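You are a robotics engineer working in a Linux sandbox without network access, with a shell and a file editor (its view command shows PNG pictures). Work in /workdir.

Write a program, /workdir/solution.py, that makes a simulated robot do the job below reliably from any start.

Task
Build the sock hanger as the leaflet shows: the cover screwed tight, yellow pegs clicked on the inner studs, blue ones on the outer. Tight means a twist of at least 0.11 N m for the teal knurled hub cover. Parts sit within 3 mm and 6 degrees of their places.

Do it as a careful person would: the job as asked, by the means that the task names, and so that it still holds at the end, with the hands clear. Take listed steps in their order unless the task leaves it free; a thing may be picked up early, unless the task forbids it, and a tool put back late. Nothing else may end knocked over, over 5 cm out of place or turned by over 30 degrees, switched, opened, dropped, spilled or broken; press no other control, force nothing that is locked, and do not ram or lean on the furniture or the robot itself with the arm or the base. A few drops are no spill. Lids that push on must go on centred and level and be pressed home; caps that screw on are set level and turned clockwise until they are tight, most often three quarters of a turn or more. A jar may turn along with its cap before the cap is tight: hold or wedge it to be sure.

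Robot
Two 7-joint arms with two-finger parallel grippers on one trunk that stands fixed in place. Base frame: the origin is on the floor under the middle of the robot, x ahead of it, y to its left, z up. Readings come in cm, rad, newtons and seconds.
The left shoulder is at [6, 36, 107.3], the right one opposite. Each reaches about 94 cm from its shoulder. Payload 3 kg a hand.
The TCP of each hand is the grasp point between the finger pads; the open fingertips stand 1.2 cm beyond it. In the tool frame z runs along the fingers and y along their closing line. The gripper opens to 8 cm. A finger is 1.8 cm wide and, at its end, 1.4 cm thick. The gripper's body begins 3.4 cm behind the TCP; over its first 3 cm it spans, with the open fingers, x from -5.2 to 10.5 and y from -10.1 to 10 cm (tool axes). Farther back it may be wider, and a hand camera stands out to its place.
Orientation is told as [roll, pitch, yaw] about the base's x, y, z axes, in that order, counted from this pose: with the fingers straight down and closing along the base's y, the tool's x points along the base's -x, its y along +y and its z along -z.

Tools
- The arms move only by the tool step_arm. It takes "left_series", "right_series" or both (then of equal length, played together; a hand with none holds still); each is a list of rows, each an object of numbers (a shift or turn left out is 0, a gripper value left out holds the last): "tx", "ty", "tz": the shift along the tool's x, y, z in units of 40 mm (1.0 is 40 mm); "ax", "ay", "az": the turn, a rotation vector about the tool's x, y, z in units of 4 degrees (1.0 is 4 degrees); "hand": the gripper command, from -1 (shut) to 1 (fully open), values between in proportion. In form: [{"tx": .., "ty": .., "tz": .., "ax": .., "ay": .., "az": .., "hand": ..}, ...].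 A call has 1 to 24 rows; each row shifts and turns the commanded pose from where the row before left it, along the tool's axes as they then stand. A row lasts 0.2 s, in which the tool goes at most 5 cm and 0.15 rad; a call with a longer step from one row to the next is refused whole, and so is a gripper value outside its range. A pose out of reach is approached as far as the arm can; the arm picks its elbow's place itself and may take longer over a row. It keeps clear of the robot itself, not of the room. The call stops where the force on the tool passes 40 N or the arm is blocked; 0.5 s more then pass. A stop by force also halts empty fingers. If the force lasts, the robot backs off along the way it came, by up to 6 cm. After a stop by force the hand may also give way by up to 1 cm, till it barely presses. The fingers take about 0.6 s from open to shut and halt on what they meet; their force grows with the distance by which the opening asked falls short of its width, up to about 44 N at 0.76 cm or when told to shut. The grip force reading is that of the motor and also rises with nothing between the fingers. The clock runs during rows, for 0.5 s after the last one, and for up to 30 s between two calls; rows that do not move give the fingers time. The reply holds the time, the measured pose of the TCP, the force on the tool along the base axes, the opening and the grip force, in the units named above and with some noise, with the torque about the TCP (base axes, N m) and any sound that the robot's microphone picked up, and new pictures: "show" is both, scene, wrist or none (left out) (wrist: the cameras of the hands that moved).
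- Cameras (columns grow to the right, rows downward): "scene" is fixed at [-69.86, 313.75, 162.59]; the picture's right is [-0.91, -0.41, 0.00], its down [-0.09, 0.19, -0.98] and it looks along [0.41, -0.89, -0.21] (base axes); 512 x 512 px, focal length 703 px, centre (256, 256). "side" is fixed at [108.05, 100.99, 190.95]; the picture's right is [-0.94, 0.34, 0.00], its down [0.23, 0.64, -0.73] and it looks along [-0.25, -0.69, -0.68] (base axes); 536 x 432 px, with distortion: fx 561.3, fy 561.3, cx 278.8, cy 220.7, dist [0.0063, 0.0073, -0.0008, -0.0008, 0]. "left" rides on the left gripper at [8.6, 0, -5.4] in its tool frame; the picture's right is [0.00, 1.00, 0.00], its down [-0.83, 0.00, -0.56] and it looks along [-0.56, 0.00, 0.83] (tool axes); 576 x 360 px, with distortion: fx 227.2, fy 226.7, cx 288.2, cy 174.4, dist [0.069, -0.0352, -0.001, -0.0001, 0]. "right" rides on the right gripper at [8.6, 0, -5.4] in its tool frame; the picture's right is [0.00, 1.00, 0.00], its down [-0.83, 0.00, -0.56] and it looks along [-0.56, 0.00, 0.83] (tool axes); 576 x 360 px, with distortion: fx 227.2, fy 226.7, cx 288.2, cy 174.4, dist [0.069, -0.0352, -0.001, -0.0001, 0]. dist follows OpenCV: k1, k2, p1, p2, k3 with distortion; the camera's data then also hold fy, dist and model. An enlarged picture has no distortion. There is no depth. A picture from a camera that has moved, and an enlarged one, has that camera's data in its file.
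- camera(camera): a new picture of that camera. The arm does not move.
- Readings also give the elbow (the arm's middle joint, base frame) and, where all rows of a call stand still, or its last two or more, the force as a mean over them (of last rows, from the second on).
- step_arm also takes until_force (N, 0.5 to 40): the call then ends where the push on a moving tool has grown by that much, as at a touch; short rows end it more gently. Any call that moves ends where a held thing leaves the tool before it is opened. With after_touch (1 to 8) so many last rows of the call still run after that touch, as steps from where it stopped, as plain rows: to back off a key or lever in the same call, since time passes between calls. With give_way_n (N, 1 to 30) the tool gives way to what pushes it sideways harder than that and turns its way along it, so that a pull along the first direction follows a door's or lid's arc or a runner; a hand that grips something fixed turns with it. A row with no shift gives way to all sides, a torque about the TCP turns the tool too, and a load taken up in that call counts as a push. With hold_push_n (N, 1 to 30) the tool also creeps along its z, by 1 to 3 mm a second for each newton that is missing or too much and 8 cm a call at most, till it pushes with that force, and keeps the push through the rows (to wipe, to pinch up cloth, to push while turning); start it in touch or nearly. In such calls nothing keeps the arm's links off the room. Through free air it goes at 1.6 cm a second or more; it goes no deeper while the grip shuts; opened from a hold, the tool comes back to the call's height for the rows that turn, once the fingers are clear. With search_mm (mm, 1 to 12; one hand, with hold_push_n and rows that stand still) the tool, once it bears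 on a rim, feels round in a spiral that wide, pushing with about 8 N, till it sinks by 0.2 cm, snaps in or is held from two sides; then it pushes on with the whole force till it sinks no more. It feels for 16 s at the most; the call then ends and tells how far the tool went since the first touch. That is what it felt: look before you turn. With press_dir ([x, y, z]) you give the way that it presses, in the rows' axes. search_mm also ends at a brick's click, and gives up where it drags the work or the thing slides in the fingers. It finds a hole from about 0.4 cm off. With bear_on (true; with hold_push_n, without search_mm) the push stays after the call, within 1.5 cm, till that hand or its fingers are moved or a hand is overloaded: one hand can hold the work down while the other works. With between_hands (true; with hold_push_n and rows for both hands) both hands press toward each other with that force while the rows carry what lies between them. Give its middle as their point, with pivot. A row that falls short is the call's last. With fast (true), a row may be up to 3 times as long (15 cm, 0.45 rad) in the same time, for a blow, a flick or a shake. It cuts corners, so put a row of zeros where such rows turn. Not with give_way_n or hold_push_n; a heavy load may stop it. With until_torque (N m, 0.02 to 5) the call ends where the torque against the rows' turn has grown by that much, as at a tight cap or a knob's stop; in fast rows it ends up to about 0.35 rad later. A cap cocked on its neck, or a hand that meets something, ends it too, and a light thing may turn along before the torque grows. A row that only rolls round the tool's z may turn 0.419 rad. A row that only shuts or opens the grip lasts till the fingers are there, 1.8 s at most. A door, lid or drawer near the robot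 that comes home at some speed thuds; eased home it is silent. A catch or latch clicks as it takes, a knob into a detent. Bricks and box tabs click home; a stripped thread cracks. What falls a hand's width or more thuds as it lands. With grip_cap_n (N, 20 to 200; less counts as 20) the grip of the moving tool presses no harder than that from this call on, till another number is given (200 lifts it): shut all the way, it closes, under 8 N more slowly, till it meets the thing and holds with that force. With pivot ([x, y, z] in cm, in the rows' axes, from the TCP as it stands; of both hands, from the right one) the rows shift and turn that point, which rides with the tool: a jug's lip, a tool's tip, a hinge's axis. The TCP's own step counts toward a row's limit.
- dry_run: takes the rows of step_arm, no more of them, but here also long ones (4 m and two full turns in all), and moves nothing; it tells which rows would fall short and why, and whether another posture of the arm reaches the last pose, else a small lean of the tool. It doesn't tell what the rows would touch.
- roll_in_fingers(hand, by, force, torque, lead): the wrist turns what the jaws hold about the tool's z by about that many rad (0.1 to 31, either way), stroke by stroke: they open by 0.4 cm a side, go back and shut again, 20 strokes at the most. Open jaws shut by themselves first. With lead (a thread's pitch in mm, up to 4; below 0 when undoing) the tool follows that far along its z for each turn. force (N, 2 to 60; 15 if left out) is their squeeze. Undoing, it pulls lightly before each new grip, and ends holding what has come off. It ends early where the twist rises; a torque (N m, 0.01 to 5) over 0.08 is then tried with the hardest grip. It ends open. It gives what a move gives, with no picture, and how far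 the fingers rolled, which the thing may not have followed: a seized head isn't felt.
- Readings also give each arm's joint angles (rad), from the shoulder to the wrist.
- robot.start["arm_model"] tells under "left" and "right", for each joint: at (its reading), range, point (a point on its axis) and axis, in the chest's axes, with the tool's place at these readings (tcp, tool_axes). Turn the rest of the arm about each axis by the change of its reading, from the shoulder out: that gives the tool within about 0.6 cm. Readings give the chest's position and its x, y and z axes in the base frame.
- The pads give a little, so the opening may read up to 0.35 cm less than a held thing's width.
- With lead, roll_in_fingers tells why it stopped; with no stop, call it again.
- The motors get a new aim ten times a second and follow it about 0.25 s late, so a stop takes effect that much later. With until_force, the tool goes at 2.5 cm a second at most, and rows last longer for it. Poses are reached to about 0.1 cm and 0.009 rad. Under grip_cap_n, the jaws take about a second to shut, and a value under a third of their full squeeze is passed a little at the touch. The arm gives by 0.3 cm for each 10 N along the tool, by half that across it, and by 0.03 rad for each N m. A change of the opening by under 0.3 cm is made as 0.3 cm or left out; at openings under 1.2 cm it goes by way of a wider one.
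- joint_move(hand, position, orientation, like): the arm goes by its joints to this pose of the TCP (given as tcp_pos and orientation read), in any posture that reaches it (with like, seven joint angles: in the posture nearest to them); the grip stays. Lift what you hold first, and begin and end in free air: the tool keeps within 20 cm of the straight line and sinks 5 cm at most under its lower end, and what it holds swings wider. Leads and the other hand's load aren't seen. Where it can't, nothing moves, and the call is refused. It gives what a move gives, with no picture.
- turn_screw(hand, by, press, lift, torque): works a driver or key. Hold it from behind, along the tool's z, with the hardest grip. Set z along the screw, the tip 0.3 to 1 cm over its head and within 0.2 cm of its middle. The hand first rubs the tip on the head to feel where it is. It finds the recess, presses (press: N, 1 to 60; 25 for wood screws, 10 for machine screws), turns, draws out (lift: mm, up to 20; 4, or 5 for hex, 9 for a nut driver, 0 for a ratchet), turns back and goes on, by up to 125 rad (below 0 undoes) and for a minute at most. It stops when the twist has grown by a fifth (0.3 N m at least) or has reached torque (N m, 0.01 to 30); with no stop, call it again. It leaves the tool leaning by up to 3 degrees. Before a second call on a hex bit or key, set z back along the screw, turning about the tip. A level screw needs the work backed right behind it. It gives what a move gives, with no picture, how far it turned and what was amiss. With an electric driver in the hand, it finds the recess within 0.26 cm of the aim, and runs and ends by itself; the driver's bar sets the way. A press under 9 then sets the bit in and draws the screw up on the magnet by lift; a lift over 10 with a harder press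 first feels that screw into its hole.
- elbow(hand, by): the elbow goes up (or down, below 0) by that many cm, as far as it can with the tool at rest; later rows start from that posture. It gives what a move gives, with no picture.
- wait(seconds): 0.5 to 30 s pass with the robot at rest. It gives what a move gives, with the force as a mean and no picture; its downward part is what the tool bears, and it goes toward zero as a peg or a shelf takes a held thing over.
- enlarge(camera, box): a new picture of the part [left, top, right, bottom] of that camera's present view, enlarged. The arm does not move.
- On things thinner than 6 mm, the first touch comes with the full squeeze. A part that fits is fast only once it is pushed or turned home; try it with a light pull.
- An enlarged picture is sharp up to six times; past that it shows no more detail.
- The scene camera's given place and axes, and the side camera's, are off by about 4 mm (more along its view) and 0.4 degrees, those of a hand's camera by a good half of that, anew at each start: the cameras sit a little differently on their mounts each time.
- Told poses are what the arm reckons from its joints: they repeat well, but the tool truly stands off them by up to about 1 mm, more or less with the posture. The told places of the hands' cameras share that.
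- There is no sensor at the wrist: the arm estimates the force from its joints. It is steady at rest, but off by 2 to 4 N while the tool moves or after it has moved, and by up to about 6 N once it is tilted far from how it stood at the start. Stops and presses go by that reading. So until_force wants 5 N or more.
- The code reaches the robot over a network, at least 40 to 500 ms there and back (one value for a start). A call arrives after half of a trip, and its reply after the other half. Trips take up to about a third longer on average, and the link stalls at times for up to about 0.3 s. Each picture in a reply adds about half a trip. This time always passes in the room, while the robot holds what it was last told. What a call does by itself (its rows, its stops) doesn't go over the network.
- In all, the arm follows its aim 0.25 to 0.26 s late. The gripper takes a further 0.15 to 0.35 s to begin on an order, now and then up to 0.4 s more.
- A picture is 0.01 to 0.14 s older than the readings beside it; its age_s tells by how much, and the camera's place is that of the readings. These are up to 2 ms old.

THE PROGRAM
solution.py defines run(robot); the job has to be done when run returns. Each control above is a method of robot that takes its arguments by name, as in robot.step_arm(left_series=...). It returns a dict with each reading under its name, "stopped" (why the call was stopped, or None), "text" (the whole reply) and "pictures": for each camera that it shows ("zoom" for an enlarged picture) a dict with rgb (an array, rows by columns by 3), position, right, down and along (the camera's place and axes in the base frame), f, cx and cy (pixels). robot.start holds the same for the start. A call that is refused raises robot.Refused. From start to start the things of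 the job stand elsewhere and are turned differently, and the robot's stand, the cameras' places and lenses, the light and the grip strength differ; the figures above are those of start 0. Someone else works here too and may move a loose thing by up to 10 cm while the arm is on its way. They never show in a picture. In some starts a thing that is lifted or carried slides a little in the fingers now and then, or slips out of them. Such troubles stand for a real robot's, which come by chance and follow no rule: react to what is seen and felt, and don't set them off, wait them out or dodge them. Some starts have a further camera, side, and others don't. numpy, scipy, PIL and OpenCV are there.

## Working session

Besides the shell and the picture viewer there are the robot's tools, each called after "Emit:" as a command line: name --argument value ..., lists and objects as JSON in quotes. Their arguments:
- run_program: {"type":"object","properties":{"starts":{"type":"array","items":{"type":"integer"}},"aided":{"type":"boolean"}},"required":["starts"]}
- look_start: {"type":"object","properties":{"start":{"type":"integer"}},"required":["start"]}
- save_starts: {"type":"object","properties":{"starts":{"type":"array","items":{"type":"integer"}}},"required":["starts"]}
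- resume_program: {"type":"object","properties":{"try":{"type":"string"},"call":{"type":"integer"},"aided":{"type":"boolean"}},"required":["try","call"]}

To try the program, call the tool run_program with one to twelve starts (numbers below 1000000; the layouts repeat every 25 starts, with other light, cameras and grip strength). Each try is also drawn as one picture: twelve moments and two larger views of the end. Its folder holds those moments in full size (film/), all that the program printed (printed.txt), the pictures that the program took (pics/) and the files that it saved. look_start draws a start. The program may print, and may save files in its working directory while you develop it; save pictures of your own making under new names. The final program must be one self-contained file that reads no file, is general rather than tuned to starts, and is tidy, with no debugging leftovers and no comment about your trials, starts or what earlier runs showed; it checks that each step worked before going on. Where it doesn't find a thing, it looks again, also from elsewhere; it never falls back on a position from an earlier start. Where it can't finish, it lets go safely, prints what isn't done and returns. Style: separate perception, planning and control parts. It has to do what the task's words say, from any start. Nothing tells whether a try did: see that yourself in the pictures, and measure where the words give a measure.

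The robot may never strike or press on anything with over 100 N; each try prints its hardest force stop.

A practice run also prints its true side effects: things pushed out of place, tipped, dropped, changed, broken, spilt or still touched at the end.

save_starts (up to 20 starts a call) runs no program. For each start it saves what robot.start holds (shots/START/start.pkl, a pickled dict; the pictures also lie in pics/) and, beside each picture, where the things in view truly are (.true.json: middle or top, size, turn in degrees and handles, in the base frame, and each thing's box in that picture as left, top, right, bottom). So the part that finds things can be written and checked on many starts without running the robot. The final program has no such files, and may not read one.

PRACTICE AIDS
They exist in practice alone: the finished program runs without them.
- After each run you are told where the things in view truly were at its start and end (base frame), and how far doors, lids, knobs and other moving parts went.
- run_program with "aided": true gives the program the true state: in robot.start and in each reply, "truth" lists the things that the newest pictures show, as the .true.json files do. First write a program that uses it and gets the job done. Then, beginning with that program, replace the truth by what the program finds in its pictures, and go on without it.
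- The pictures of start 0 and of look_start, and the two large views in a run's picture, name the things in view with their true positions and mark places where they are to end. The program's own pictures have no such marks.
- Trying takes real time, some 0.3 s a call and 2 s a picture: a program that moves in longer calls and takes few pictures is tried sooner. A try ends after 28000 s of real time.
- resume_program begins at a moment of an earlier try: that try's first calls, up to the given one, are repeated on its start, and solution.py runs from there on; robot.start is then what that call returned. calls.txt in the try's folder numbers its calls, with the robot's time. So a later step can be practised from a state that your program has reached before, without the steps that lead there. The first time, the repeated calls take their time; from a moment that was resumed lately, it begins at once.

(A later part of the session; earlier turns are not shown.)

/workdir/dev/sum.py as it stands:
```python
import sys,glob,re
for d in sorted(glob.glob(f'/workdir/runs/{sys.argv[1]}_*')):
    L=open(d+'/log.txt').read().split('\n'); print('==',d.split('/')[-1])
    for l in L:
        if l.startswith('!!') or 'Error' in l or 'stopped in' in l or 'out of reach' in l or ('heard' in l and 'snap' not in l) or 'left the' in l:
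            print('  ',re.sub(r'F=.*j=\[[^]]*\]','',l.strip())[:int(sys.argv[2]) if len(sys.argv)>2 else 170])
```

Emit:
run_program --starts '[406,407,408,409,410,411,412,413,414,415]' --aided true

```text
start 406: the program ran to its end; ended at 1462 s after 818 calls; force stops 0; side effects: none; picture: runs/024_start406/film.png
truly, at the start (base frame, cm): teal hanger hub middle [76.1, -2.8, 75.3], turned -120.0 degrees; white hanger arm middle [57.3, 22.4, 75.1], turned -83.0 degrees; white hanger arm middle [63.6, 28.8, 75.1], turned -106.0 degrees; white hanger arm middle [69.7, 30.1, 75.1], turned -84.0 degrees; white hanger arm middle [75.5, 27.9, 75.1], turned -78.0 degrees; white hanger arm middle [80.8, 30.3, 75.1], turned -92.0 degrees; white hanger arm middle [85.5, 30.5, 75.1], turned -90.0 degrees; teal knurled hub cover middle [59.8, -23.1, 75.0], turned -58.0 degrees; yellow hanger peg middle [71.6, -26.2, 78.0], turned -82.0 degrees; yellow hanger peg middle [79.2, -40.3, 78.0], turned -82.0 degrees; yellow hanger peg middle [73.1, -36.1, 78.0], turned -82.0 degrees; yellow hanger peg middle [77.8, -30.4, 78.0], turned -82.0 degrees; yellow hanger peg middle [83.2, -29.6, 78.0], turned -82.0 degrees; yellow hanger peg middle [84.0, -34.5, 78.0], turned -82.0 degrees; blue hanger peg middle [72.4, -31.1, 78.0], turned -82.0 degrees; blue hanger peg middle [73.8, -41.0, 78.0], turned -82.0 degrees
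truly, at the end (base frame, cm): teal hanger hub middle [68.0, 13.5, 75.3], turned 1.0 degrees; white hanger arm middle [77.1, 8.9, 75.1], turned 0.0 degrees; white hanger arm middle [72.8, 1.2, 75.1], turned -57.0 degrees; white hanger arm middle [63.6, 16.7, 75.1], turned 120.0 degrees; white hanger arm middle [72.3, 16.9, 75.1], turned 63.0 degrees; white hanger arm middle [63.9, 0.9, 75.1], turned -115.0 degrees; white hanger arm middle [59.1, 8.8, 75.1], turned -179.0 degrees; teal knurled hub cover middle [68.1, 8.9, 76.4], turned 169.0 degrees; yellow hanger peg middle [72.2, 16.7, 78.6], turned 63.0 degrees; yellow hanger peg middle [72.7, 1.4, 78.6], turned 124.0 degrees; yellow hanger peg middle [64.0, 1.0, 78.6], turned -115.0 degrees; yellow hanger peg middle [76.9, 8.9, 78.6], turned 0.0 degrees; yellow hanger peg middle [63.7, 16.5, 78.6], turned 120.0 degrees; yellow hanger peg middle [59.3, 8.8, 78.6], turned 0.0 degrees; blue hanger peg middle [74.9, 21.9, 78.6], turned -117.0 degrees; blue hanger peg middle [53.5, 8.8, 78.6], turned -179.0 degrees

start 407: the program ran to its end; ended at 1285 s after 693 calls; force stops 0; side effects: none; picture: runs/024_start407/film.png
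truly, at the start (base frame, cm): teal hanger hub middle [77.6, 4.7, 75.3], turned -82.0 degrees; white hanger arm middle [59.2, 26.2, 75.1], turned -87.0 degrees; white hanger arm middle [65.5, 20.0, 75.1], turned -107.0 degrees; white hanger arm middle [71.1, 33.4, 75.1], turned -91.0 degrees; white hanger arm middle [74.5, 33.3, 75.1], turned -89.0 degrees; white hanger arm middle [91.3, 28.1, 75.1], turned -83.0 degrees; white hanger arm middle [79.7, 24.2, 75.1], turned -74.0 degrees; teal knurled hub cover middle [59.9, -22.2, 75.0], turned -69.0 degrees; yellow hanger peg middle [72.4, -17.7, 78.0], turned -88.0 degrees; yellow hanger peg middle [78.4, -32.5, 78.0], turned -88.0 degrees; yellow hanger peg middle [72.7, -27.7, 78.0], turned -88.0 degrees; yellow hanger peg middle [78.0, -22.5, 78.0], turned -88.0 degrees; yellow hanger peg middle [83.5, -22.3, 78.0], turned -88.0 degrees; yellow hanger peg middle [83.7, -27.3, 78.0], turned -88.0 degrees; blue hanger peg middle [72.5, -22.7, 78.0], turned -88.0 degrees; blue hanger peg middle [72.9, -32.7, 78.0], turned -88.0 degrees
truly, at the end (base frame, cm): teal hanger hub middle [68.0, 7.1, 75.3], turned -9.0 degrees; white hanger arm middle [76.2, 1.1, 75.1], turned -9.0 degrees; white hanger arm middle [70.6, -5.9, 75.1], turned -68.0 degrees; white hanger arm middle [64.2, 10.9, 75.1], turned 111.0 degrees; white hanger arm middle [61.6, -4.4, 75.1], turned -129.0 degrees; white hanger arm middle [58.4, 4.0, 75.1], turned 171.0 degrees; white hanger arm middle [72.9, 9.6, 75.1], turned 52.0 degrees; teal knurled hub cover middle [67.3, 2.6, 76.4], turned 141.0 degrees; yellow hanger peg middle [76.0, 1.1, 78.6], turned -9.0 degrees; yellow hanger peg middle [61.7, -4.2, 78.6], turned 50.0 degrees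; yellow hanger peg middle [72.8, 9.4, 78.6], turned 52.0 degrees; yellow hanger peg middle [70.5, -5.7, 78.6], turned 112.0 degrees; yellow hanger peg middle [58.6, 4.0, 78.6], turned -11.0 degrees; yellow hanger peg middle [64.2, 10.8, 78.6], turned 112.0 degrees; blue hanger peg middle [52.9, 4.9, 78.6], turned -9.0 degrees; blue hanger peg middle [76.3, 14.0, 78.6], turned 52.0 degrees

start 408: the program ran to its end; ended at 2411 s after 1256 calls; force stops 0; side effects: none; picture: runs/024_start408/film.png
truly, at the start (base frame, cm): teal hanger hub middle [72.7, 5.6, 75.3], turned -113.0 degrees; white hanger arm middle [57.2, 22.8, 75.1], turned -104.0 degrees; white hanger arm middle [63.0, 29.8, 75.1], turned -81.0 degrees; white hanger arm middle [69.8, 26.0, 75.1], turned -90.0 degrees; white hanger arm middle [74.4, 23.8, 75.1], turned -87.0 degrees; white hanger arm middle [79.5, 32.7, 75.1], turned -91.0 degrees; white hanger arm middle [84.7, 32.3, 75.1], turned -110.0 degrees; teal knurled hub cover middle [65.0, -15.0, 75.0], turned -70.0 degrees; yellow hanger peg middle [76.2, -23.7, 78.0], turned -90.0 degrees; yellow hanger peg middle [81.8, -38.7, 78.0], turned -90.0 degrees; yellow hanger peg middle [76.3, -33.7, 78.0], turned -90.0 degrees; yellow hanger peg middle [81.8, -28.7, 78.0], turned -90.0 degrees; yellow hanger peg middle [87.3, -28.7, 78.0], turned -90.0 degrees; yellow hanger peg middle [87.3, -33.7, 78.0], turned -90.0 degrees; blue hanger peg middle [76.3, -28.7, 78.0], turned -90.0 degrees; blue hanger peg middle [76.3, -38.7, 78.0], turned -90.0 degrees
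truly, at the end (base frame, cm): teal hanger hub middle [71.8, 1.7, 75.3], turned 1.0 degrees; white hanger arm middle [76.3, 5.0, 75.1], turned 61.0 degrees; white hanger arm middle [67.4, 4.9, 75.1], turned 120.0 degrees; white hanger arm middle [76.6, -10.6, 75.1], turned -59.0 degrees; white hanger arm middle [81.0, -2.9, 75.1], turned 0.0 degrees; white hanger arm middle [67.6, -10.7, 75.1], turned -119.0 degrees; white hanger arm middle [62.9, -3.1, 75.1], turned -179.0 degrees; teal knurled hub cover middle [71.9, -2.9, 76.4], turned 131.0 degrees; yellow hanger peg middle [80.8, -2.9, 78.6], turned -1.0 degrees; yellow hanger peg middle [76.5, -10.4, 78.6], turned 121.0 degrees; yellow hanger peg middle [67.7, -10.5, 78.6], turned 61.0 degrees; yellow hanger peg middle [76.2, 4.8, 78.6], turned 62.0 degrees; yellow hanger peg middle [63.1, -3.1, 78.6], turned -179.0 degrees; yellow hanger peg middle [67.5, 4.7, 78.6], turned 121.0 degrees; blue hanger peg middle [64.5, 9.7, 78.6], turned 120.0 degrees; blue hanger peg middle [79.0, 9.9, 78.6], turned 61.0 degrees

start 409: the program ran to its end; ended at 1232 s after 726 calls; force stops 0; side effects: none; picture: runs/024_start409/film.png
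truly, at the start (base frame, cm): teal hanger hub middle [80.7, 5.1, 75.3], turned -111.0 degrees; white hanger arm middle [59.2, 16.7, 75.1], turned -72.0 degrees; white hanger arm middle [62.4, 32.4, 75.1], turned -81.0 degrees; white hanger arm middle [70.1, 31.0, 75.1], turned -98.0 degrees; white hanger arm middle [76.4, 28.4, 75.1], turned -87.0 degrees; white hanger arm middle [91.2, 27.0, 75.1], turned -77.0 degrees; white hanger arm middle [84.1, 28.8, 75.1], turned -87.0 degrees; teal knurled hub cover middle [60.2, -24.3, 75.0], turned -114.0 degrees; yellow hanger peg middle [72.3, -18.8, 78.0], turned -76.0 degrees; yellow hanger peg middle [81.3, -31.9, 78.0], turned -76.0 degrees; yellow hanger peg middle [74.8, -28.5, 78.0], turned -76.0 degrees; yellow hanger peg middle [78.9, -22.2, 78.0], turned -76.0 degrees; yellow hanger peg middle [84.2, -20.9, 78.0], turned -76.0 degrees; yellow hanger peg middle [85.4, -25.7, 78.0], turned -76.0 degrees; blue hanger peg middle [73.5, -23.6, 78.0], turned -76.0 degrees; blue hanger peg middle [76.0, -33.3, 78.0], turned -76.0 degrees
truly, at the end (base frame, cm): teal hanger hub middle [68.7, -0.9, 75.3], turned -176.0 degrees; white hanger arm middle [59.4, 3.1, 75.1], turned -176.0 degrees; white hanger arm middle [73.4, -3.7, 75.1], turned -56.0 degrees; white hanger arm middle [64.5, -4.4, 75.1], turned -116.0 degrees; white hanger arm middle [63.4, 11.2, 75.1], turned 124.0 degrees; white hanger arm middle [72.4, 11.8, 75.1], turned 64.0 degrees; white hanger arm middle [77.4, 4.2, 75.1], turned 3.0 degrees; teal knurled hub cover middle [68.4, 3.7, 76.4], turned -63.0 degrees; yellow hanger peg middle [59.6, 3.1, 78.6], turned 4.0 degrees; yellow hanger peg middle [63.4, 11.0, 78.6], turned -56.0 degrees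; yellow hanger peg middle [77.2, 4.2, 78.6], turned 3.0 degrees; yellow hanger peg middle [64.6, -4.2, 78.6], turned -116.0 degrees; yellow hanger peg middle [72.3, 11.6, 78.6], turned -116.0 degrees; yellow hanger peg middle [73.3, -3.6, 78.6], turned -56.0 degrees; blue hanger peg middle [60.3, 15.9, 78.6], turned 125.0 degrees; blue hanger peg middle [74.8, 16.9, 78.6], turned -116.0 degrees

start 410: the program ran to its end; ended at 1295 s after 762 calls; force stops 0; side effects: none; picture: runs/024_start410/film.png
truly, at the start (base frame, cm): teal hanger hub middle [77.0, 2.8, 75.3], turned -69.0 degrees; white hanger arm middle [58.6, 31.9, 75.1], turned -123.0 degrees; white hanger arm middle [66.4, 28.0, 75.1], turned -83.0 degrees; white hanger arm middle [71.5, 24.1, 75.1], turned -95.0 degrees; white hanger arm middle [76.4, 30.3, 75.1], turned -92.0 degrees; white hanger arm middle [81.8, 31.4, 75.1], turned -92.0 degrees; white hanger arm middle [90.3, 20.0, 75.1], turned -88.0 degrees; teal knurled hub cover middle [68.1, -15.3, 75.0], turned -96.0 degrees; yellow hanger peg middle [73.6, -26.2, 78.0], turned -97.0 degrees; yellow hanger peg middle [77.4, -41.8, 78.0], turned -97.0 degrees; yellow hanger peg middle [72.5, -36.2, 78.0], turned -97.0 degrees; yellow hanger peg middle [78.5, -31.8, 78.0], turned -97.0 degrees; yellow hanger peg middle [84.0, -32.5, 78.0], turned -97.0 degrees; yellow hanger peg middle [83.4, -37.5, 78.0], turned -97.0 degrees; blue hanger peg middle [73.0, -31.2, 78.0], turned -97.0 degrees; blue hanger peg middle [71.9, -41.1, 78.0], turned -97.0 degrees
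truly, at the end (base frame, cm): teal hanger hub middle [73.7, 9.5, 75.3], turned -47.0 degrees; white hanger arm middle [64.2, 13.0, 75.1], turned 132.0 degrees; white hanger arm middle [67.8, -2.3, 75.1], turned -106.0 degrees; white hanger arm middle [76.3, -0.4, 75.1], turned -50.0 degrees; white hanger arm middle [72.9, 15.0, 75.1], turned 74.0 degrees; white hanger arm middle [79.1, 8.4, 75.1], turned 13.0 degrees; white hanger arm middle [61.5, 4.3, 75.1], turned -167.0 degrees; teal knurled hub cover middle [70.3, 6.3, 76.4], turned -173.0 degrees; yellow hanger peg middle [72.8, 14.8, 78.6], turned 73.0 degrees; yellow hanger peg middle [78.9, 8.4, 78.6], turned -168.0 degrees; yellow hanger peg middle [76.2, -0.3, 78.6], turned 129.0 degrees; yellow hanger peg middle [64.4, 12.8, 78.6], turned 133.0 degrees; yellow hanger peg middle [67.9, -2.1, 78.6], turned 75.0 degrees; yellow hanger peg middle [61.7, 4.4, 78.6], turned -167.0 degrees; blue hanger peg middle [60.5, 17.2, 78.6], turned -47.0 degrees; blue hanger peg middle [66.3, -7.7, 78.6], turned 75.0 degrees

start 411: the program ran to its end; ended at 1010 s after 608 calls; force stops 0; side effects: none; picture: runs/024_start411/film.png
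truly, at the start (base frame, cm): teal hanger hub middle [76.7, 3.3, 75.3], turned -98.0 degrees; white hanger arm middle [58.0, 27.3, 75.1], turned -83.0 degrees; white hanger arm middle [62.0, 20.0, 75.1], turned -92.0 degrees; white hanger arm middle [68.7, 23.4, 75.1], turned -116.0 degrees; white hanger arm middle [75.2, 29.2, 75.1], turned -85.0 degrees; white hanger arm middle [90.0, 30.1, 75.1], turned -98.0 degrees; white hanger arm middle [82.4, 26.5, 75.1], turned -71.0 degrees; teal knurled hub cover middle [62.1, -30.6, 75.0], turned -95.0 degrees; yellow hanger peg middle [72.2, -22.4, 78.0], turned -59.0 degrees; yellow hanger peg middle [84.7, -32.4, 78.0], turned -59.0 degrees; yellow hanger peg middle [77.4, -31.0, 78.0], turned -59.0 degrees; yellow hanger peg middle [79.5, -23.9, 78.0], turned -59.0 degrees; yellow hanger peg middle [84.2, -21.0, 78.0], turned -59.0 degrees; yellow hanger peg middle [86.8, -25.3, 78.0], turned -59.0 degrees; blue hanger peg middle [74.8, -26.7, 78.0], turned -59.0 degrees; blue hanger peg middle [80.0, -35.3, 78.0], turned -59.0 degrees
truly, at the end (base frame, cm): teal hanger hub middle [63.8, -0.6, 75.3], turned 129.0 degrees; white hanger arm middle [61.7, 9.2, 75.1], turned 129.0 degrees; white hanger arm middle [58.5, 0.8, 75.1], turned -170.0 degrees; white hanger arm middle [70.6, 10.7, 75.1], turned 70.0 degrees; white hanger arm middle [64.1, -6.1, 75.1], turned -112.0 degrees; white hanger arm middle [73.1, -4.7, 75.1], turned -51.0 degrees; white hanger arm middle [76.3, 3.7, 75.1], turned 9.0 degrees; teal knurled hub cover middle [67.4, 2.2, 76.4], turned -109.0 degrees; yellow hanger peg middle [58.7, 0.9, 78.6], turned -171.0 degrees; yellow hanger peg middle [61.9, 9.1, 78.6], turned 129.0 degrees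; yellow hanger peg middle [70.5, 10.5, 78.6], turned -110.0 degrees; yellow hanger peg middle [76.1, 3.6, 78.6], turned -171.0 degrees; yellow hanger peg middle [73.0, -4.5, 78.6], turned 130.0 degrees; yellow hanger peg middle [64.2, -5.9, 78.6], turned -112.0 degrees; blue hanger peg middle [53.0, -0.1, 78.6], turned -171.0 degrees; blue hanger peg middle [72.5, 16.0, 78.6], turned -111.0 degrees

start 412: the program ran to its end; ended at 1351 s after 789 calls; force stops 0; side effects: none; picture: runs/024_start412/film.png
truly, at the start (base frame, cm): teal hanger hub middle [73.0, 4.2, 75.3], turned -79.0 degrees; white hanger arm middle [57.3, 30.8, 75.1], turned -83.0 degrees; white hanger arm middle [64.4, 22.1, 75.1], turned -104.0 degrees; white hanger arm middle [71.1, 29.8, 75.1], turned -86.0 degrees; white hanger arm middle [77.0, 29.5, 75.1], turned -86.0 degrees; white hanger arm middle [80.8, 22.2, 75.1], turned -87.0 degrees; white hanger arm middle [87.8, 31.4, 75.1], turned -68.0 degrees; teal knurled hub cover middle [62.5, -22.8, 75.0], turned -86.0 degrees; yellow hanger peg middle [71.6, -10.1, 78.0], turned -86.0 degrees; yellow hanger peg middle [78.2, -24.7, 78.0], turned -86.0 degrees; yellow hanger peg middle [72.3, -20.1, 78.0], turned -86.0 degrees; yellow hanger peg middle [77.5, -14.7, 78.0], turned -86.0 degrees; yellow hanger peg middle [83.0, -14.3, 78.0], turned -86.0 degrees; yellow hanger peg middle [83.3, -19.3, 78.0], turned -86.0 degrees; blue hanger peg middle [72.0, -15.1, 78.0], turned -86.0 degrees; blue hanger peg middle [72.7, -25.1, 78.0], turned -86.0 degrees
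truly, at the end (base frame, cm): teal hanger hub middle [67.5, 14.5, 75.3], turned 3.0 degrees; white hanger arm middle [72.7, 2.4, 75.1], turned -57.0 degrees; white hanger arm middle [63.6, 2.0, 75.1], turned -118.0 degrees; white hanger arm middle [76.8, 10.4, 75.1], turned 2.0 degrees; white hanger arm middle [71.9, 17.9, 75.1], turned 62.0 degrees; white hanger arm middle [62.9, 17.5, 75.1], turned 123.0 degrees; white hanger arm middle [58.8, 9.5, 75.1], turned -178.0 degrees; teal knurled hub cover middle [67.7, 9.9, 76.4], turned 91.0 degrees; yellow hanger peg middle [76.6, 10.4, 78.6], turned 2.0 degrees; yellow hanger peg middle [72.6, 2.5, 78.6], turned 122.0 degrees; yellow hanger peg middle [71.8, 17.8, 78.6], turned 62.0 degrees; yellow hanger peg middle [63.7, 2.2, 78.6], turned 62.0 degrees; yellow hanger peg middle [59.0, 9.6, 78.6], turned -177.0 degrees; yellow hanger peg middle [63.0, 17.3, 78.6], turned 122.0 degrees; blue hanger peg middle [59.9, 22.2, 78.6], turned -57.0 degrees; blue hanger peg middle [61.0, -3.0, 78.6], turned -119.0 degrees

start 413: the program ran to its end; ended at 1806 s after 917 calls; force stops 0; side effects: none; picture: runs/024_start413/film.png
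truly, at the start (base frame, cm): teal hanger hub middle [76.0, -3.2, 75.3], turned -119.0 degrees; white hanger arm middle [59.4, 24.7, 75.1], turned -111.0 degrees; white hanger arm middle [65.5, 15.2, 75.1], turned -84.0 degrees; white hanger arm middle [71.3, 28.4, 75.1], turned -89.0 degrees; white hanger arm middle [77.4, 16.5, 75.1], turned -88.0 degrees; white hanger arm middle [91.7, 30.4, 75.1], turned -101.0 degrees; white hanger arm middle [84.1, 30.3, 75.1], turned -120.0 degrees; teal knurled hub cover middle [58.1, -19.2, 75.0], turned -90.0 degrees; yellow hanger peg middle [72.3, -20.6, 78.0], turned -96.0 degrees; yellow hanger peg middle [76.3, -36.0, 78.0], turned -96.0 degrees; yellow hanger peg middle [71.3, -30.5, 78.0], turned -96.0 degrees; yellow hanger peg middle [77.2, -26.1, 78.0], turned -96.0 degrees; yellow hanger peg middle [82.7, -26.6, 78.0], turned -96.0 degrees; yellow hanger peg middle [82.2, -31.6, 78.0], turned -96.0 degrees; blue hanger peg middle [71.8, -25.5, 78.0], turned -96.0 degrees; blue hanger peg middle [70.8, -35.5, 78.0], turned -96.0 degrees
truly, at the end (base frame, cm): teal hanger hub middle [63.5, 3.8, 75.3], turned 73.0 degrees; white hanger arm middle [76.7, 4.5, 75.1], turned 13.0 degrees; white hanger arm middle [70.3, 11.2, 75.1], turned 77.0 degrees; white hanger arm middle [59.3, 0.2, 75.1], turned -164.0 degrees; white hanger arm middle [61.7, 8.9, 75.1], turned 135.0 degrees; white hanger arm middle [65.4, -6.2, 75.1], turned -106.0 degrees; white hanger arm middle [74.0, -4.1, 75.1], turned -47.0 degrees; teal knurled hub cover middle [67.9, 2.5, 76.4], turned 121.0 degrees; yellow hanger peg middle [61.8, 8.8, 78.6], turned 135.0 degrees; yellow hanger peg middle [59.4, 0.2, 78.6], turned -163.0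 degrees; yellow hanger peg middle [70.2, 11.0, 78.6], turned 78.0 degrees; yellow hanger peg middle [76.5, 4.5, 78.6], turned -167.0 degrees; yellow hanger peg middle [65.4, -6.0, 78.6], turned 75.0 degrees; yellow hanger peg middle [73.9, -4.0, 78.6], turned 134.0 degrees; blue hanger peg middle [57.8, 12.9, 78.6], turned 135.0 degrees; blue hanger peg middle [63.8, -11.6, 78.6], turned -106.0 degrees

start 414: the program ran to its end; ended at 1843 s after 842 calls; force stops 0; side effects: none; picture: runs/024_start414/film.png
truly, at the start (base frame, cm): teal hanger hub middle [69.7, 1.4, 75.3], turned -81.0 degrees; white hanger arm middle [60.8, 23.0, 75.1], turned -105.0 degrees; white hanger arm middle [65.8, 19.6, 75.1], turned -92.0 degrees; white hanger arm middle [70.7, 31.9, 75.1], turned -95.0 degrees; white hanger arm middle [75.3, 22.2, 75.1], turned -98.0 degrees; white hanger arm middle [80.1, 19.5, 75.1], turned -90.0 degrees; white hanger arm middle [85.3, 21.4, 75.1], turned -73.0 degrees; teal knurled hub cover middle [61.1, -27.1, 75.0], turned -115.0 degrees; yellow hanger peg middle [72.6, -20.7, 78.0], turned -71.0 degrees; yellow hanger peg middle [82.7, -33.1, 78.0], turned -71.0 degrees; yellow hanger peg middle [75.8, -30.1, 78.0], turned -71.0 degrees; yellow hanger peg middle [79.4, -23.6, 78.0], turned -71.0 degrees; yellow hanger peg middle [84.6, -21.8, 78.0], turned -71.0 degrees; yellow hanger peg middle [86.2, -26.6, 78.0], turned -71.0 degrees; blue hanger peg middle [74.2, -25.4, 78.0], turned -71.0 degrees; blue hanger peg middle [77.5, -34.9, 78.0], turned -71.0 degrees
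truly, at the end (base frame, cm): teal hanger hub middle [64.2, 10.3, 75.3], turned 60.0 degrees; white hanger arm middle [63.6, 15.8, 75.1], turned 121.0 degrees; white hanger arm middle [72.7, 15.8, 75.1], turned 59.0 degrees; white hanger arm middle [72.9, 0.3, 75.1], turned -57.0 degrees; white hanger arm middle [77.2, 8.2, 75.1], turned 2.0 degrees; white hanger arm middle [59.1, 8.0, 75.1], turned 179.0 degrees; white hanger arm middle [63.7, 0.2, 75.1], turned -120.0 degrees; teal knurled hub cover middle [68.2, 8.0, 76.4], turned 173.0 degrees; yellow hanger peg middle [72.6, 15.6, 78.6], turned 60.0 degrees; yellow hanger peg middle [59.3, 8.1, 78.6], turned 180.0 degrees; yellow hanger peg middle [77.0, 8.2, 78.6], turned -179.0 degrees; yellow hanger peg middle [63.7, 15.6, 78.6], turned 120.0 degrees; yellow hanger peg middle [72.8, 0.5, 78.6], turned 124.0 degrees; yellow hanger peg middle [63.9, 0.4, 78.6], turned -121.0 degrees; blue hanger peg middle [75.6, 20.6, 78.6], turned -121.0 degrees; blue hanger peg middle [60.7, 20.6, 78.6], turned -58.0 degrees

start 415: the program ran to its end; ended at 2427 s after 1397 calls; force stops 0; side effects: none; picture: runs/024_start415/film.png
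truly, at the start (base frame, cm): teal hanger hub middle [77.3, 4.7, 75.3], turned -125.0 degrees; white hanger arm middle [56.1, 26.4, 75.1], turned -79.0 degrees; white hanger arm middle [64.0, 22.6, 75.1], turned -92.0 degrees; white hanger arm middle [71.0, 32.4, 75.1], turned -99.0 degrees; white hanger arm middle [76.7, 30.6, 75.1], turned -86.0 degrees; white hanger arm middle [90.9, 19.6, 75.1], turned -89.0 degrees; white hanger arm middle [83.6, 27.6, 75.1], turned -115.0 degrees; teal knurled hub cover middle [65.5, -13.8, 75.0], turned -113.0 degrees; yellow hanger peg middle [74.1, -24.2, 78.0], turned -102.0 degrees; yellow hanger peg middle [76.3, -40.0, 78.0], turned -102.0 degrees; yellow hanger peg middle [72.0, -33.9, 78.0], turned -102.0 degrees; yellow hanger peg middle [78.4, -30.2, 78.0], turned -102.0 degrees; yellow hanger peg middle [83.8, -31.4, 78.0], turned -102.0 degrees; yellow hanger peg middle [82.7, -36.3, 78.0], turned -102.0 degrees; blue hanger peg middle [73.0, -29.1, 78.0], turned -102.0 degrees; blue hanger peg middle [70.9, -38.8, 78.0], turned -102.0 degrees
truly, at the end (base frame, cm): teal hanger hub middle [66.8, 11.1, 75.3], turned 49.0 degrees; white hanger arm middle [76.3, 14.9, 75.1], turned 48.0 degrees; white hanger arm middle [61.5, 10.1, 75.1], turned 167.0 degrees; white hanger arm middle [79.1, 6.2, 75.1], turned -13.0 degrees; white hanger arm middle [67.5, 16.7, 75.1], turned 108.0 degrees; white hanger arm middle [72.9, -0.4, 75.1], turned -74.0 degrees; white hanger arm middle [64.2, 1.6, 75.1], turned -134.0 degrees; teal knurled hub cover middle [70.3, 8.1, 76.4], turned -164.0 degrees; yellow hanger peg middle [67.5, 16.5, 78.6], turned 107.0 degrees; yellow hanger peg middle [76.2, 14.7, 78.6], turned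 -132.0 degrees; yellow hanger peg middle [78.9, 6.3, 78.6], turned 167.0 degrees; yellow hanger peg middle [61.7, 10.0, 78.6], turned 167.0 degrees; yellow hanger peg middle [82.5, -19.2, 74.6], turned -26.0 degrees; yellow hanger peg middle [72.9, -0.2, 78.6], turned -74.0 degrees; blue hanger peg middle [73.0, -29.1, 78.0], turned -102.0 degrees; blue hanger peg middle [70.9, -38.8, 78.0], turned -102.0 degrees
```

```bash
cd /workdir; python3 dev/sum.py 024 220 | head -150
```

```text
== 024_start406
   222 t=393.2 r24 p=[67.53  1.79 77.45] a=[ 2.1 -0. ]  stopped in row 16 (right hand): the torque grew by the amount asked; the commanded pose is now the measured one
   264 t=458.6 r24 p=[67.97  2.   77.06] a=[2.11 0.  ]  stopped in row 16 (right hand): the torque grew by the amount asked; the commanded pose is now the measured one
   328 t=575.5 r24 p=[68.2   2.18 77.51] a=[2.48 0.01]  stopped in row 9 (right hand): the torque grew by the amount asked; the commanded pose is now the measured one
   !! 371 640.6 Looking the table over again: the yellow part is not in the jaws.
   !! 427 736.7 Looking the table over again: the yellow part is not in the jaws.
   !! 470 820.4 Looking the table over again: the yellow part is not in the jaws.
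   560 t=998.4 r3 p=[ 76.98 -50.02  79.2 ] a=[1.57 1.2 ]  stopped in row 3 (right hand): the force on the tool changed by as much as was asked; the commanded pose now lies on the row's line, as far along as the tool got
   !! 593 1053.6 Looking the table over again: the blue part is not in the jaws.
   617 t=1106.2 r16 p=[61.03 11.03 87.63] a=[-2.54 -0.  ]  heard: thud
   !! 618 1107.5 Looking the table over again: the blue part is not in the jaws.
   !! 736 None Looking the table over again: no blue part is to be seen.
   !! 818 1461.7 The sock hanger is built.
== 024_start407
   !! 81 149.2 Looking the table over again: the arm part is not in the jaws.
   !! 106 207.3 Looking the table over again: the arm part is not in the jaws.
   !! 144 283.4 Looking the table over again: the arm part is not in the jaws.
   195 t=386.0 l3 p=[78.64 24.   76.44] a=[ 0.   -0.01]  stopped in row 3 (left hand): the force on the tool changed by as much as was asked; the commanded pose now lies on the row's line, as far along as the tool got
   273 t=509.1 l24 p=[80.14 28.36 77.89] a=[-1.  0.]  stopped in row 7 (left hand): the held thing left the tool; the commanded pose is now the measured one
   !! 273 509.1 Looking the table over again: the arm part is not in the jaws.
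   405 t=789.6 r24 p=[67.39  3.09 77.51] a=[2.19 0.  ]  stopped in row 15 (right hand): the torque grew by the amount asked; the commanded pose is now the measured one
   !! 418 814.0 Looking the table over again: the yellow part is not in the jaws.
   !! 502 957.0 Looking the table over again: the yellow part is not in the jaws.
   !! 693 1285.2 The sock hanger is built.
== 024_start408
   !! 92 None Looking the table over again: the arm part is not where it was.
   !! 115 206.9 Looking the table over again: the arm part is not in the jaws.
   305 t=575.7 r24 p=[70.48  6.05 77.36] a=[ 2.1 -0. ]  stopped in row 16 (right hand): the torque grew by the amount asked; the commanded pose is now the measured one
   !! 331 620.7 Looking the table over again: the yellow part is not in the jaws.
   !! 390 725.4 Looking the table over again: the yellow part is not in the jaws.
   !! 514 961.4 Looking the table over again: the blue part is not in the jaws.
   !! 554 1036.9 Looking the table over again: the blue part is not in the jaws.
   !! 649 None Looking the table over again: no blue part is to be seen.
   !! 673 None Looking the table over again: no blue part is to be seen.
   !! 704 None Looking the table over again: no blue part is to be seen.
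   !! 779 None Looking the table over again: no blue part is to be seen.
   !! 822 None Looking the table over again: no blue part is to be seen.
   !! 866 None Looking the table over again: no blue part is to be seen.
   !! 910 None Looking the table over again: no blue part is to be seen.
   !! 954 None Looking the table over again: no blue part is to be seen.
   !! 998 None Looking the table over again: no blue part is to be seen.
   !! 1042 None Looking the table over again: no blue part is to be seen.
   !! 1086 None Looking the table over again: no blue part is to be seen.
   !! 1130 None Looking the table over again: no blue part is to be seen.
   !! 1174 None Looking the table over again: no blue part is to be seen.
   !! 1218 None Looking the table over again: no blue part is to be seen.
   !! 1256 2410.9 Not done: blue pegs (1 missing), the last check.
== 024_start409
   233 t=404.5 r24 p=[68.4   3.21 77.53] a=[ 2.21 -0.  ]  stopped in row 15 (right hand): the torque grew by the amount asked; the commanded pose is now the measured one
   267 t=462.1 r24 p=[68.55  3.28 77.55] a=[2.32 0.  ]  stopped in row 12 (right hand): the torque grew by the amount asked; the commanded pose is now the measured one
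   309 t=534.7 r24 p=[68.81  3.39 77.62] a=[2.47 0.01]  stopped in row 9 (right hand): the torque grew by the amount asked; the commanded pose is now the measured one
   !! 322 552.8 Looking the table over again: the yellow part is not in the jaws.
   !! 387 666.6 Looking the table over again: the yellow part is not in the jaws.
   467 t=804.9 r3 p=[ 61.99 -36.94  78.95] a=[-1.56  1.2 ]  stopped in row 3 (right hand): the force on the tool changed by as much as was asked; the commanded pose now lies on the row's line, as far along as the tool got
   !! 558 957.0 Looking the table over again: the blue part is not in the jaws.
   !! 587 1017.3 Looking the table over again: the blue part is not in the jaws.
   !! 726 1232.4 The sock hanger is built.
== 024_start410
   !! 86 140.0 Looking the table over again: the arm part is not in the jaws.
   254 t=441.6 l6 p=[69.89 19.83 76.55] a=[-1.59 -0.  ]  stopped in row 6 (left hand): the force on the tool changed by as much as was asked; the commanded pose now lies on the row's line, as far along as the tool got
   !! 254 441.6 Looking the table over again: the fingers met something over the arm part.
   288 t=502.9 r24 p=[69.55  5.67 77.29] a=[2.32 0.01]  stopped in row 12 (right hand): the torque grew by the amount asked; the commanded pose is now the measured one
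   334 t=582.5 r24 p=[69.77  5.65 77.15] a=[2.19 0.  ]  stopped in row 15 (right hand): the torque grew by the amount asked; the commanded pose is now the measured one
   388 t=674.8 r24 p=[69.94  5.88 77.34] a=[2.28 0.01]  stopped in row 14 (right hand): the torque grew by the amount asked; the commanded pose is now the measured one
   !! 401 696.1 Looking the table over again: the yellow part is not in the jaws.
   !! 426 742.9 Looking the table over again: the yellow part is not in the jaws.
   !! 497 859.3 Looking the table over again: the yellow part is not in the jaws.
   !! 530 933.1 Looking the table over again: the right hand did not get to where it was sent.
   533 t=937.2 r3 p=[ 73.25 -14.08  76.23] a=[2.35 0.  ]  stopped in row 3 (right hand): the force on the tool changed by as much as was asked; the commanded pose now lies on the row's line, as far along as the tool got
   !! 762 1295.0 The sock hanger is built.
== 024_start411
   230 t=391.5 r24 p=[67.35  2.35 77.36] a=[ 2.29 -0.  ]  stopped in row 12 (right hand): the torque grew by the amount asked; the commanded pose is now the measured one
   !! 348 551.2 Looking the table over again: the blue part is not in the jaws.
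   !! 373 602.3 Looking the table over again: the blue part is not in the jaws.
   !! 467 756.6 Looking the table over again: the blue part is not in the jaws.
   468 t=757.8 r17 p=[ 80.31 -14.99  82.35] a=[ 0.65 -0.26]  stopped in row 3 (right hand): the force on the tool changed by as much as was asked; the commanded pose now lies on the row's line, as far along as the tool got
   510 t=845.6 r3 p=[ 74.   -43.    79.11] a=[-1.58  1.21]  stopped in row 3 (right hand): the force on the tool changed by as much as was asked; the commanded pose now lies on the row's line, as far along as the tool got
   !! 543 897.3 Looking the table over again: the blue part is not in the jaws.
   !! 608 1010.2 The sock hanger is built.
== 024_start412
   !! 55 102.9 Looking the table over again: the arm part is not in the jaws.
   !! 125 None Looking the table over again: the arm part is not where it was.
   !! 211 335.5 Looking the table over again: the cover part is not in the jaws.
   329 t=558.9 r24 p=[67.34 10.07 77.49] a=[2.67 0.01]  stopped in row 7 (right hand): the torque grew by the amount asked; the commanded pose is now the measured one
   342 t=576.3 r24 p=[67.41 10.1  77.35] a=[2.81 0.01]  stopped in row 4 (right hand): the torque grew by the amount asked; the commanded pose is now the measured one
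   398 t=681.4 r24 p=[68.01  9.68 77.44] a=[2.41 0.  ]  stopped in row 12 (right hand): the torque grew by the amount asked; the commanded pose is now the measured one
   !! 486 814.7 Looking the table over again: the yellow part is not in the jaws.
   !! 519 893.0 Looking the table over again: the blue part is not in the jaws.
   !! 656 1119.1 Looking the table over again: the blue part is not in the jaws.
   693 t=1200.4 l3 p=[61.33 -9.85 79.01] a=[-2.35  1.31]  stopped in row 3 (left hand): the force on the tool changed by as much as was asked; the commanded pose now lies on the row's line, as far along as the tool got
   !! 789 1351.1 The sock hanger is built.
== 024_start413
   !! 72 146.3 Looking the table over again: the arm part is not in the jaws.
   !! 120 237.8 Looking the table over again: the arm part is not in the jaws.
   147 t=299.4 l9 p=[61.32  1.36 77.77] a=[-2.61 -0.01]  head pan, tilt: [-0.103, 0.799] | stopped in row 7 (left hand): the held thing left the tool; the commanded pose is now the measured one
   !! 147 299.4 Looking the table over again: the arm part is not in the jaws.
   !! 260 504.3 Looking the table over again: the cover part is not in the jaws.
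   376 t=761.1 r24 p=[67.59  2.24 77.09] a=[2.24 0.  ]  head pan, tilt: [-0.103, 0.799] | stopped in row 13 (right hand): the torque grew by the amount asked; the commanded pose is now the measured one
   438 t=894.5 r24 p=[67.96  2.36 77.49] a=[2.35 0.  ]  head pan, tilt: [-0.103, 0.799] | stopped in row 11 (right hand): the torque grew by the amount asked; the commanded pose is now the measured one
   484 t=983.1 r24 p=[68.09  2.54 77.17] a=[2.19 0.01]  head pan, tilt: [-0.103, 0.799] | stopped in row 14 (right hand): the torque grew by the amount asked; the commanded pose is now the measured one
   !! 514 1033.8 Looking the table over again: the yellow part is not in the jaws.
   548 t=1116.0 r4 p=[ 62.15 -19.82  79.82] a=[1.57 1.17]  head pan, tilt: [-0.103, 0.799] | stopped in row 2 (right hand): the force on the tool changed by as much as was asked; the commanded pose now lies on the row's lin
   !! 558 1135.7 Looking the table over again: the yellow part is not in the jaws.
   !! 596 1217.3 Looking the table over again: the yellow part is not in the jaws.
   731 t=1456.6 r24 p=[ 76.35 -46.57  80.  ] a=[ 1.01 -0.09]  head pan, tilt: [-0.103, 0.799] | stopped in row 8 (right hand): the held thing left the tool; the commanded pose is now the measured one
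   !! 731 1456.6 Looking the table over again: the yellow part is not in the jaws.
   !! 917 1805.8 The sock hanger is built.
== 024_start414
   !! 82 171.5 Looking the table over again: the arm part is not in the jaws.
   265 t=575.2 r24 p=[67.57  2.17 77.44] a=[ 2.04 -0.  ]  stopped in row 17 (right hand): the torque grew by the amount asked; the commanded pose is now the measured one
   323 t=706.7 r24 p=[67.78  2.32 77.46] a=[2.28 0.  ]  stopped in row 13 (right hand): the torque grew by the amount asked; the commanded pose is now the measured one
   373 t=819.9 r24 p=[68.05  2.69 77.44] a=[ 2.29 -0.  ]  stopped in row 13 (right hand): the torque grew by the amount asked; the commanded pose is now the measured one
   !! 419 907.8 Looking the table over again: the yellow part is not in the jaws.
   !! 464 1015.8 Looking the table over again: the yellow part is not in the jaws.
   651 t=1373.4 r11 p=[74.42  5.   86.98] a=[ 0.08 -0.3 ]  heard: thud
   !! 652 1375.7 Looking the table over again: the blue part is not in the jaws.
   !! 702 None Looking the table over again: the blue part is not where it was.
   !! 746 1622.5 Looking the table over again: the blue part is not in the jaws.
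   797 t=1743.7 r3 p=[ 62.73 -18.69  79.01] a=[-0.79  1.2 ]  stopped in row 3 (right hand): the force on the tool changed by as much as was asked; the commanded pose now lies on the row's line, as far along as the tool got
   !! 842 1843.2 The sock hanger is built.
== 024_start415
   !! 55 108.7 Looking the table over again: the left hand did not get to where it was sent.
   58 t=113.5 l3 p=[ 59.01 -15.38  76.5 ] a=[-1.57 -0.01]  stopped in row 3 (left hand): the force on the tool changed by as much as was asked; the commanded pose now lies on the row's line, as far along as the tool got
   78 t=152.0 l13 p=[68.76  0.71 79.05] a=[-1.58  0.01]  stopped in row 12 (left hand): the held thing left the tool; the commanded pose is now the measured one
   !! 78 152.0 Looking the table over again: the arm part is not in the jaws.
   !! 125 237.3 Looking the table over again: the arm part is not in the jaws.
   !! 260 442.6 Looking the table over again: the arm part is not in the jaws.
   !! 281 None Looking the table over again: the arm part is not where it was.
   422 t=765.3 r24 p=[69.37  7.4  77.36] a=[ 2.2 -0. ]  stopped in row 15 (right hand): the torque grew by the amount asked; the commanded pose is now the measured one
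   469 t=845.9 r24 p=[69.62  7.45 77.6 ] a=[2.74 0.01]  stopped in row 4 (right hand): the torque grew by the amount asked; the commanded pose is now the measured one
   482 t=863.7 r24 p=[69.8   7.54 77.51] a=[2.87 0.01]  stopped in row 2 (right hand): the torque grew by the amount asked; the commanded pose is now the measured one
   517 t=925.5 r24 p=[69.97  7.69 77.46] a=[2.67 0.01]  stopped in row 6 (right hand): the torque grew by the amount asked; the commanded pose is now the measured one
   530 t=943.6 r24 p=[70.12  7.81 77.48] a=[2.86 0.01]  stopped in row 2 (right hand): the torque grew by the amount asked; the commanded pose is now the measured one
   !! 590 1032.8 Looking the table over again: the yellow part is not in the jaws.
   !! 653 None Looking the table over again: no yellow part is to be seen.
   !! 670 None Looking the table over again: a part cannot be taken where it lies.
   !! 693 None Looking the table over again: a part cannot be taken where it lies.
   !! 729 None Looking the table over again: a part cannot be taken where it lies.
   !! 764 None Looking the table over again: a part cannot be taken where it lies.
   !! 799 None Looking the table over again: a part cannot be taken where it lies.
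   !! 834 None Looking the table over again: a part cannot be taken where it lies.
   !! 869 None Looking the table over again: a part cannot be taken where it lies.
   !! 904 None Looking the table over again: a part cannot be taken where it lies.
   !! 939 None Looking the table over again: a part cannot be taken where it lies.
   !! 975 None Looking the table over again: a part cannot be taken where it lies.
   !! 1010 None Looking the table over again: a part cannot be taken where it lies.
   !! 1045 None Looking the table over again: a part cannot be taken where it lies.
   !! 1080 None Looking the table over again: a part cannot be taken where it lies.
   !! 1115 None Looking the table over again: a part cannot be taken where it lies.
   !! 1150 None Looking the table over again: a part cannot be taken where it lies.
```

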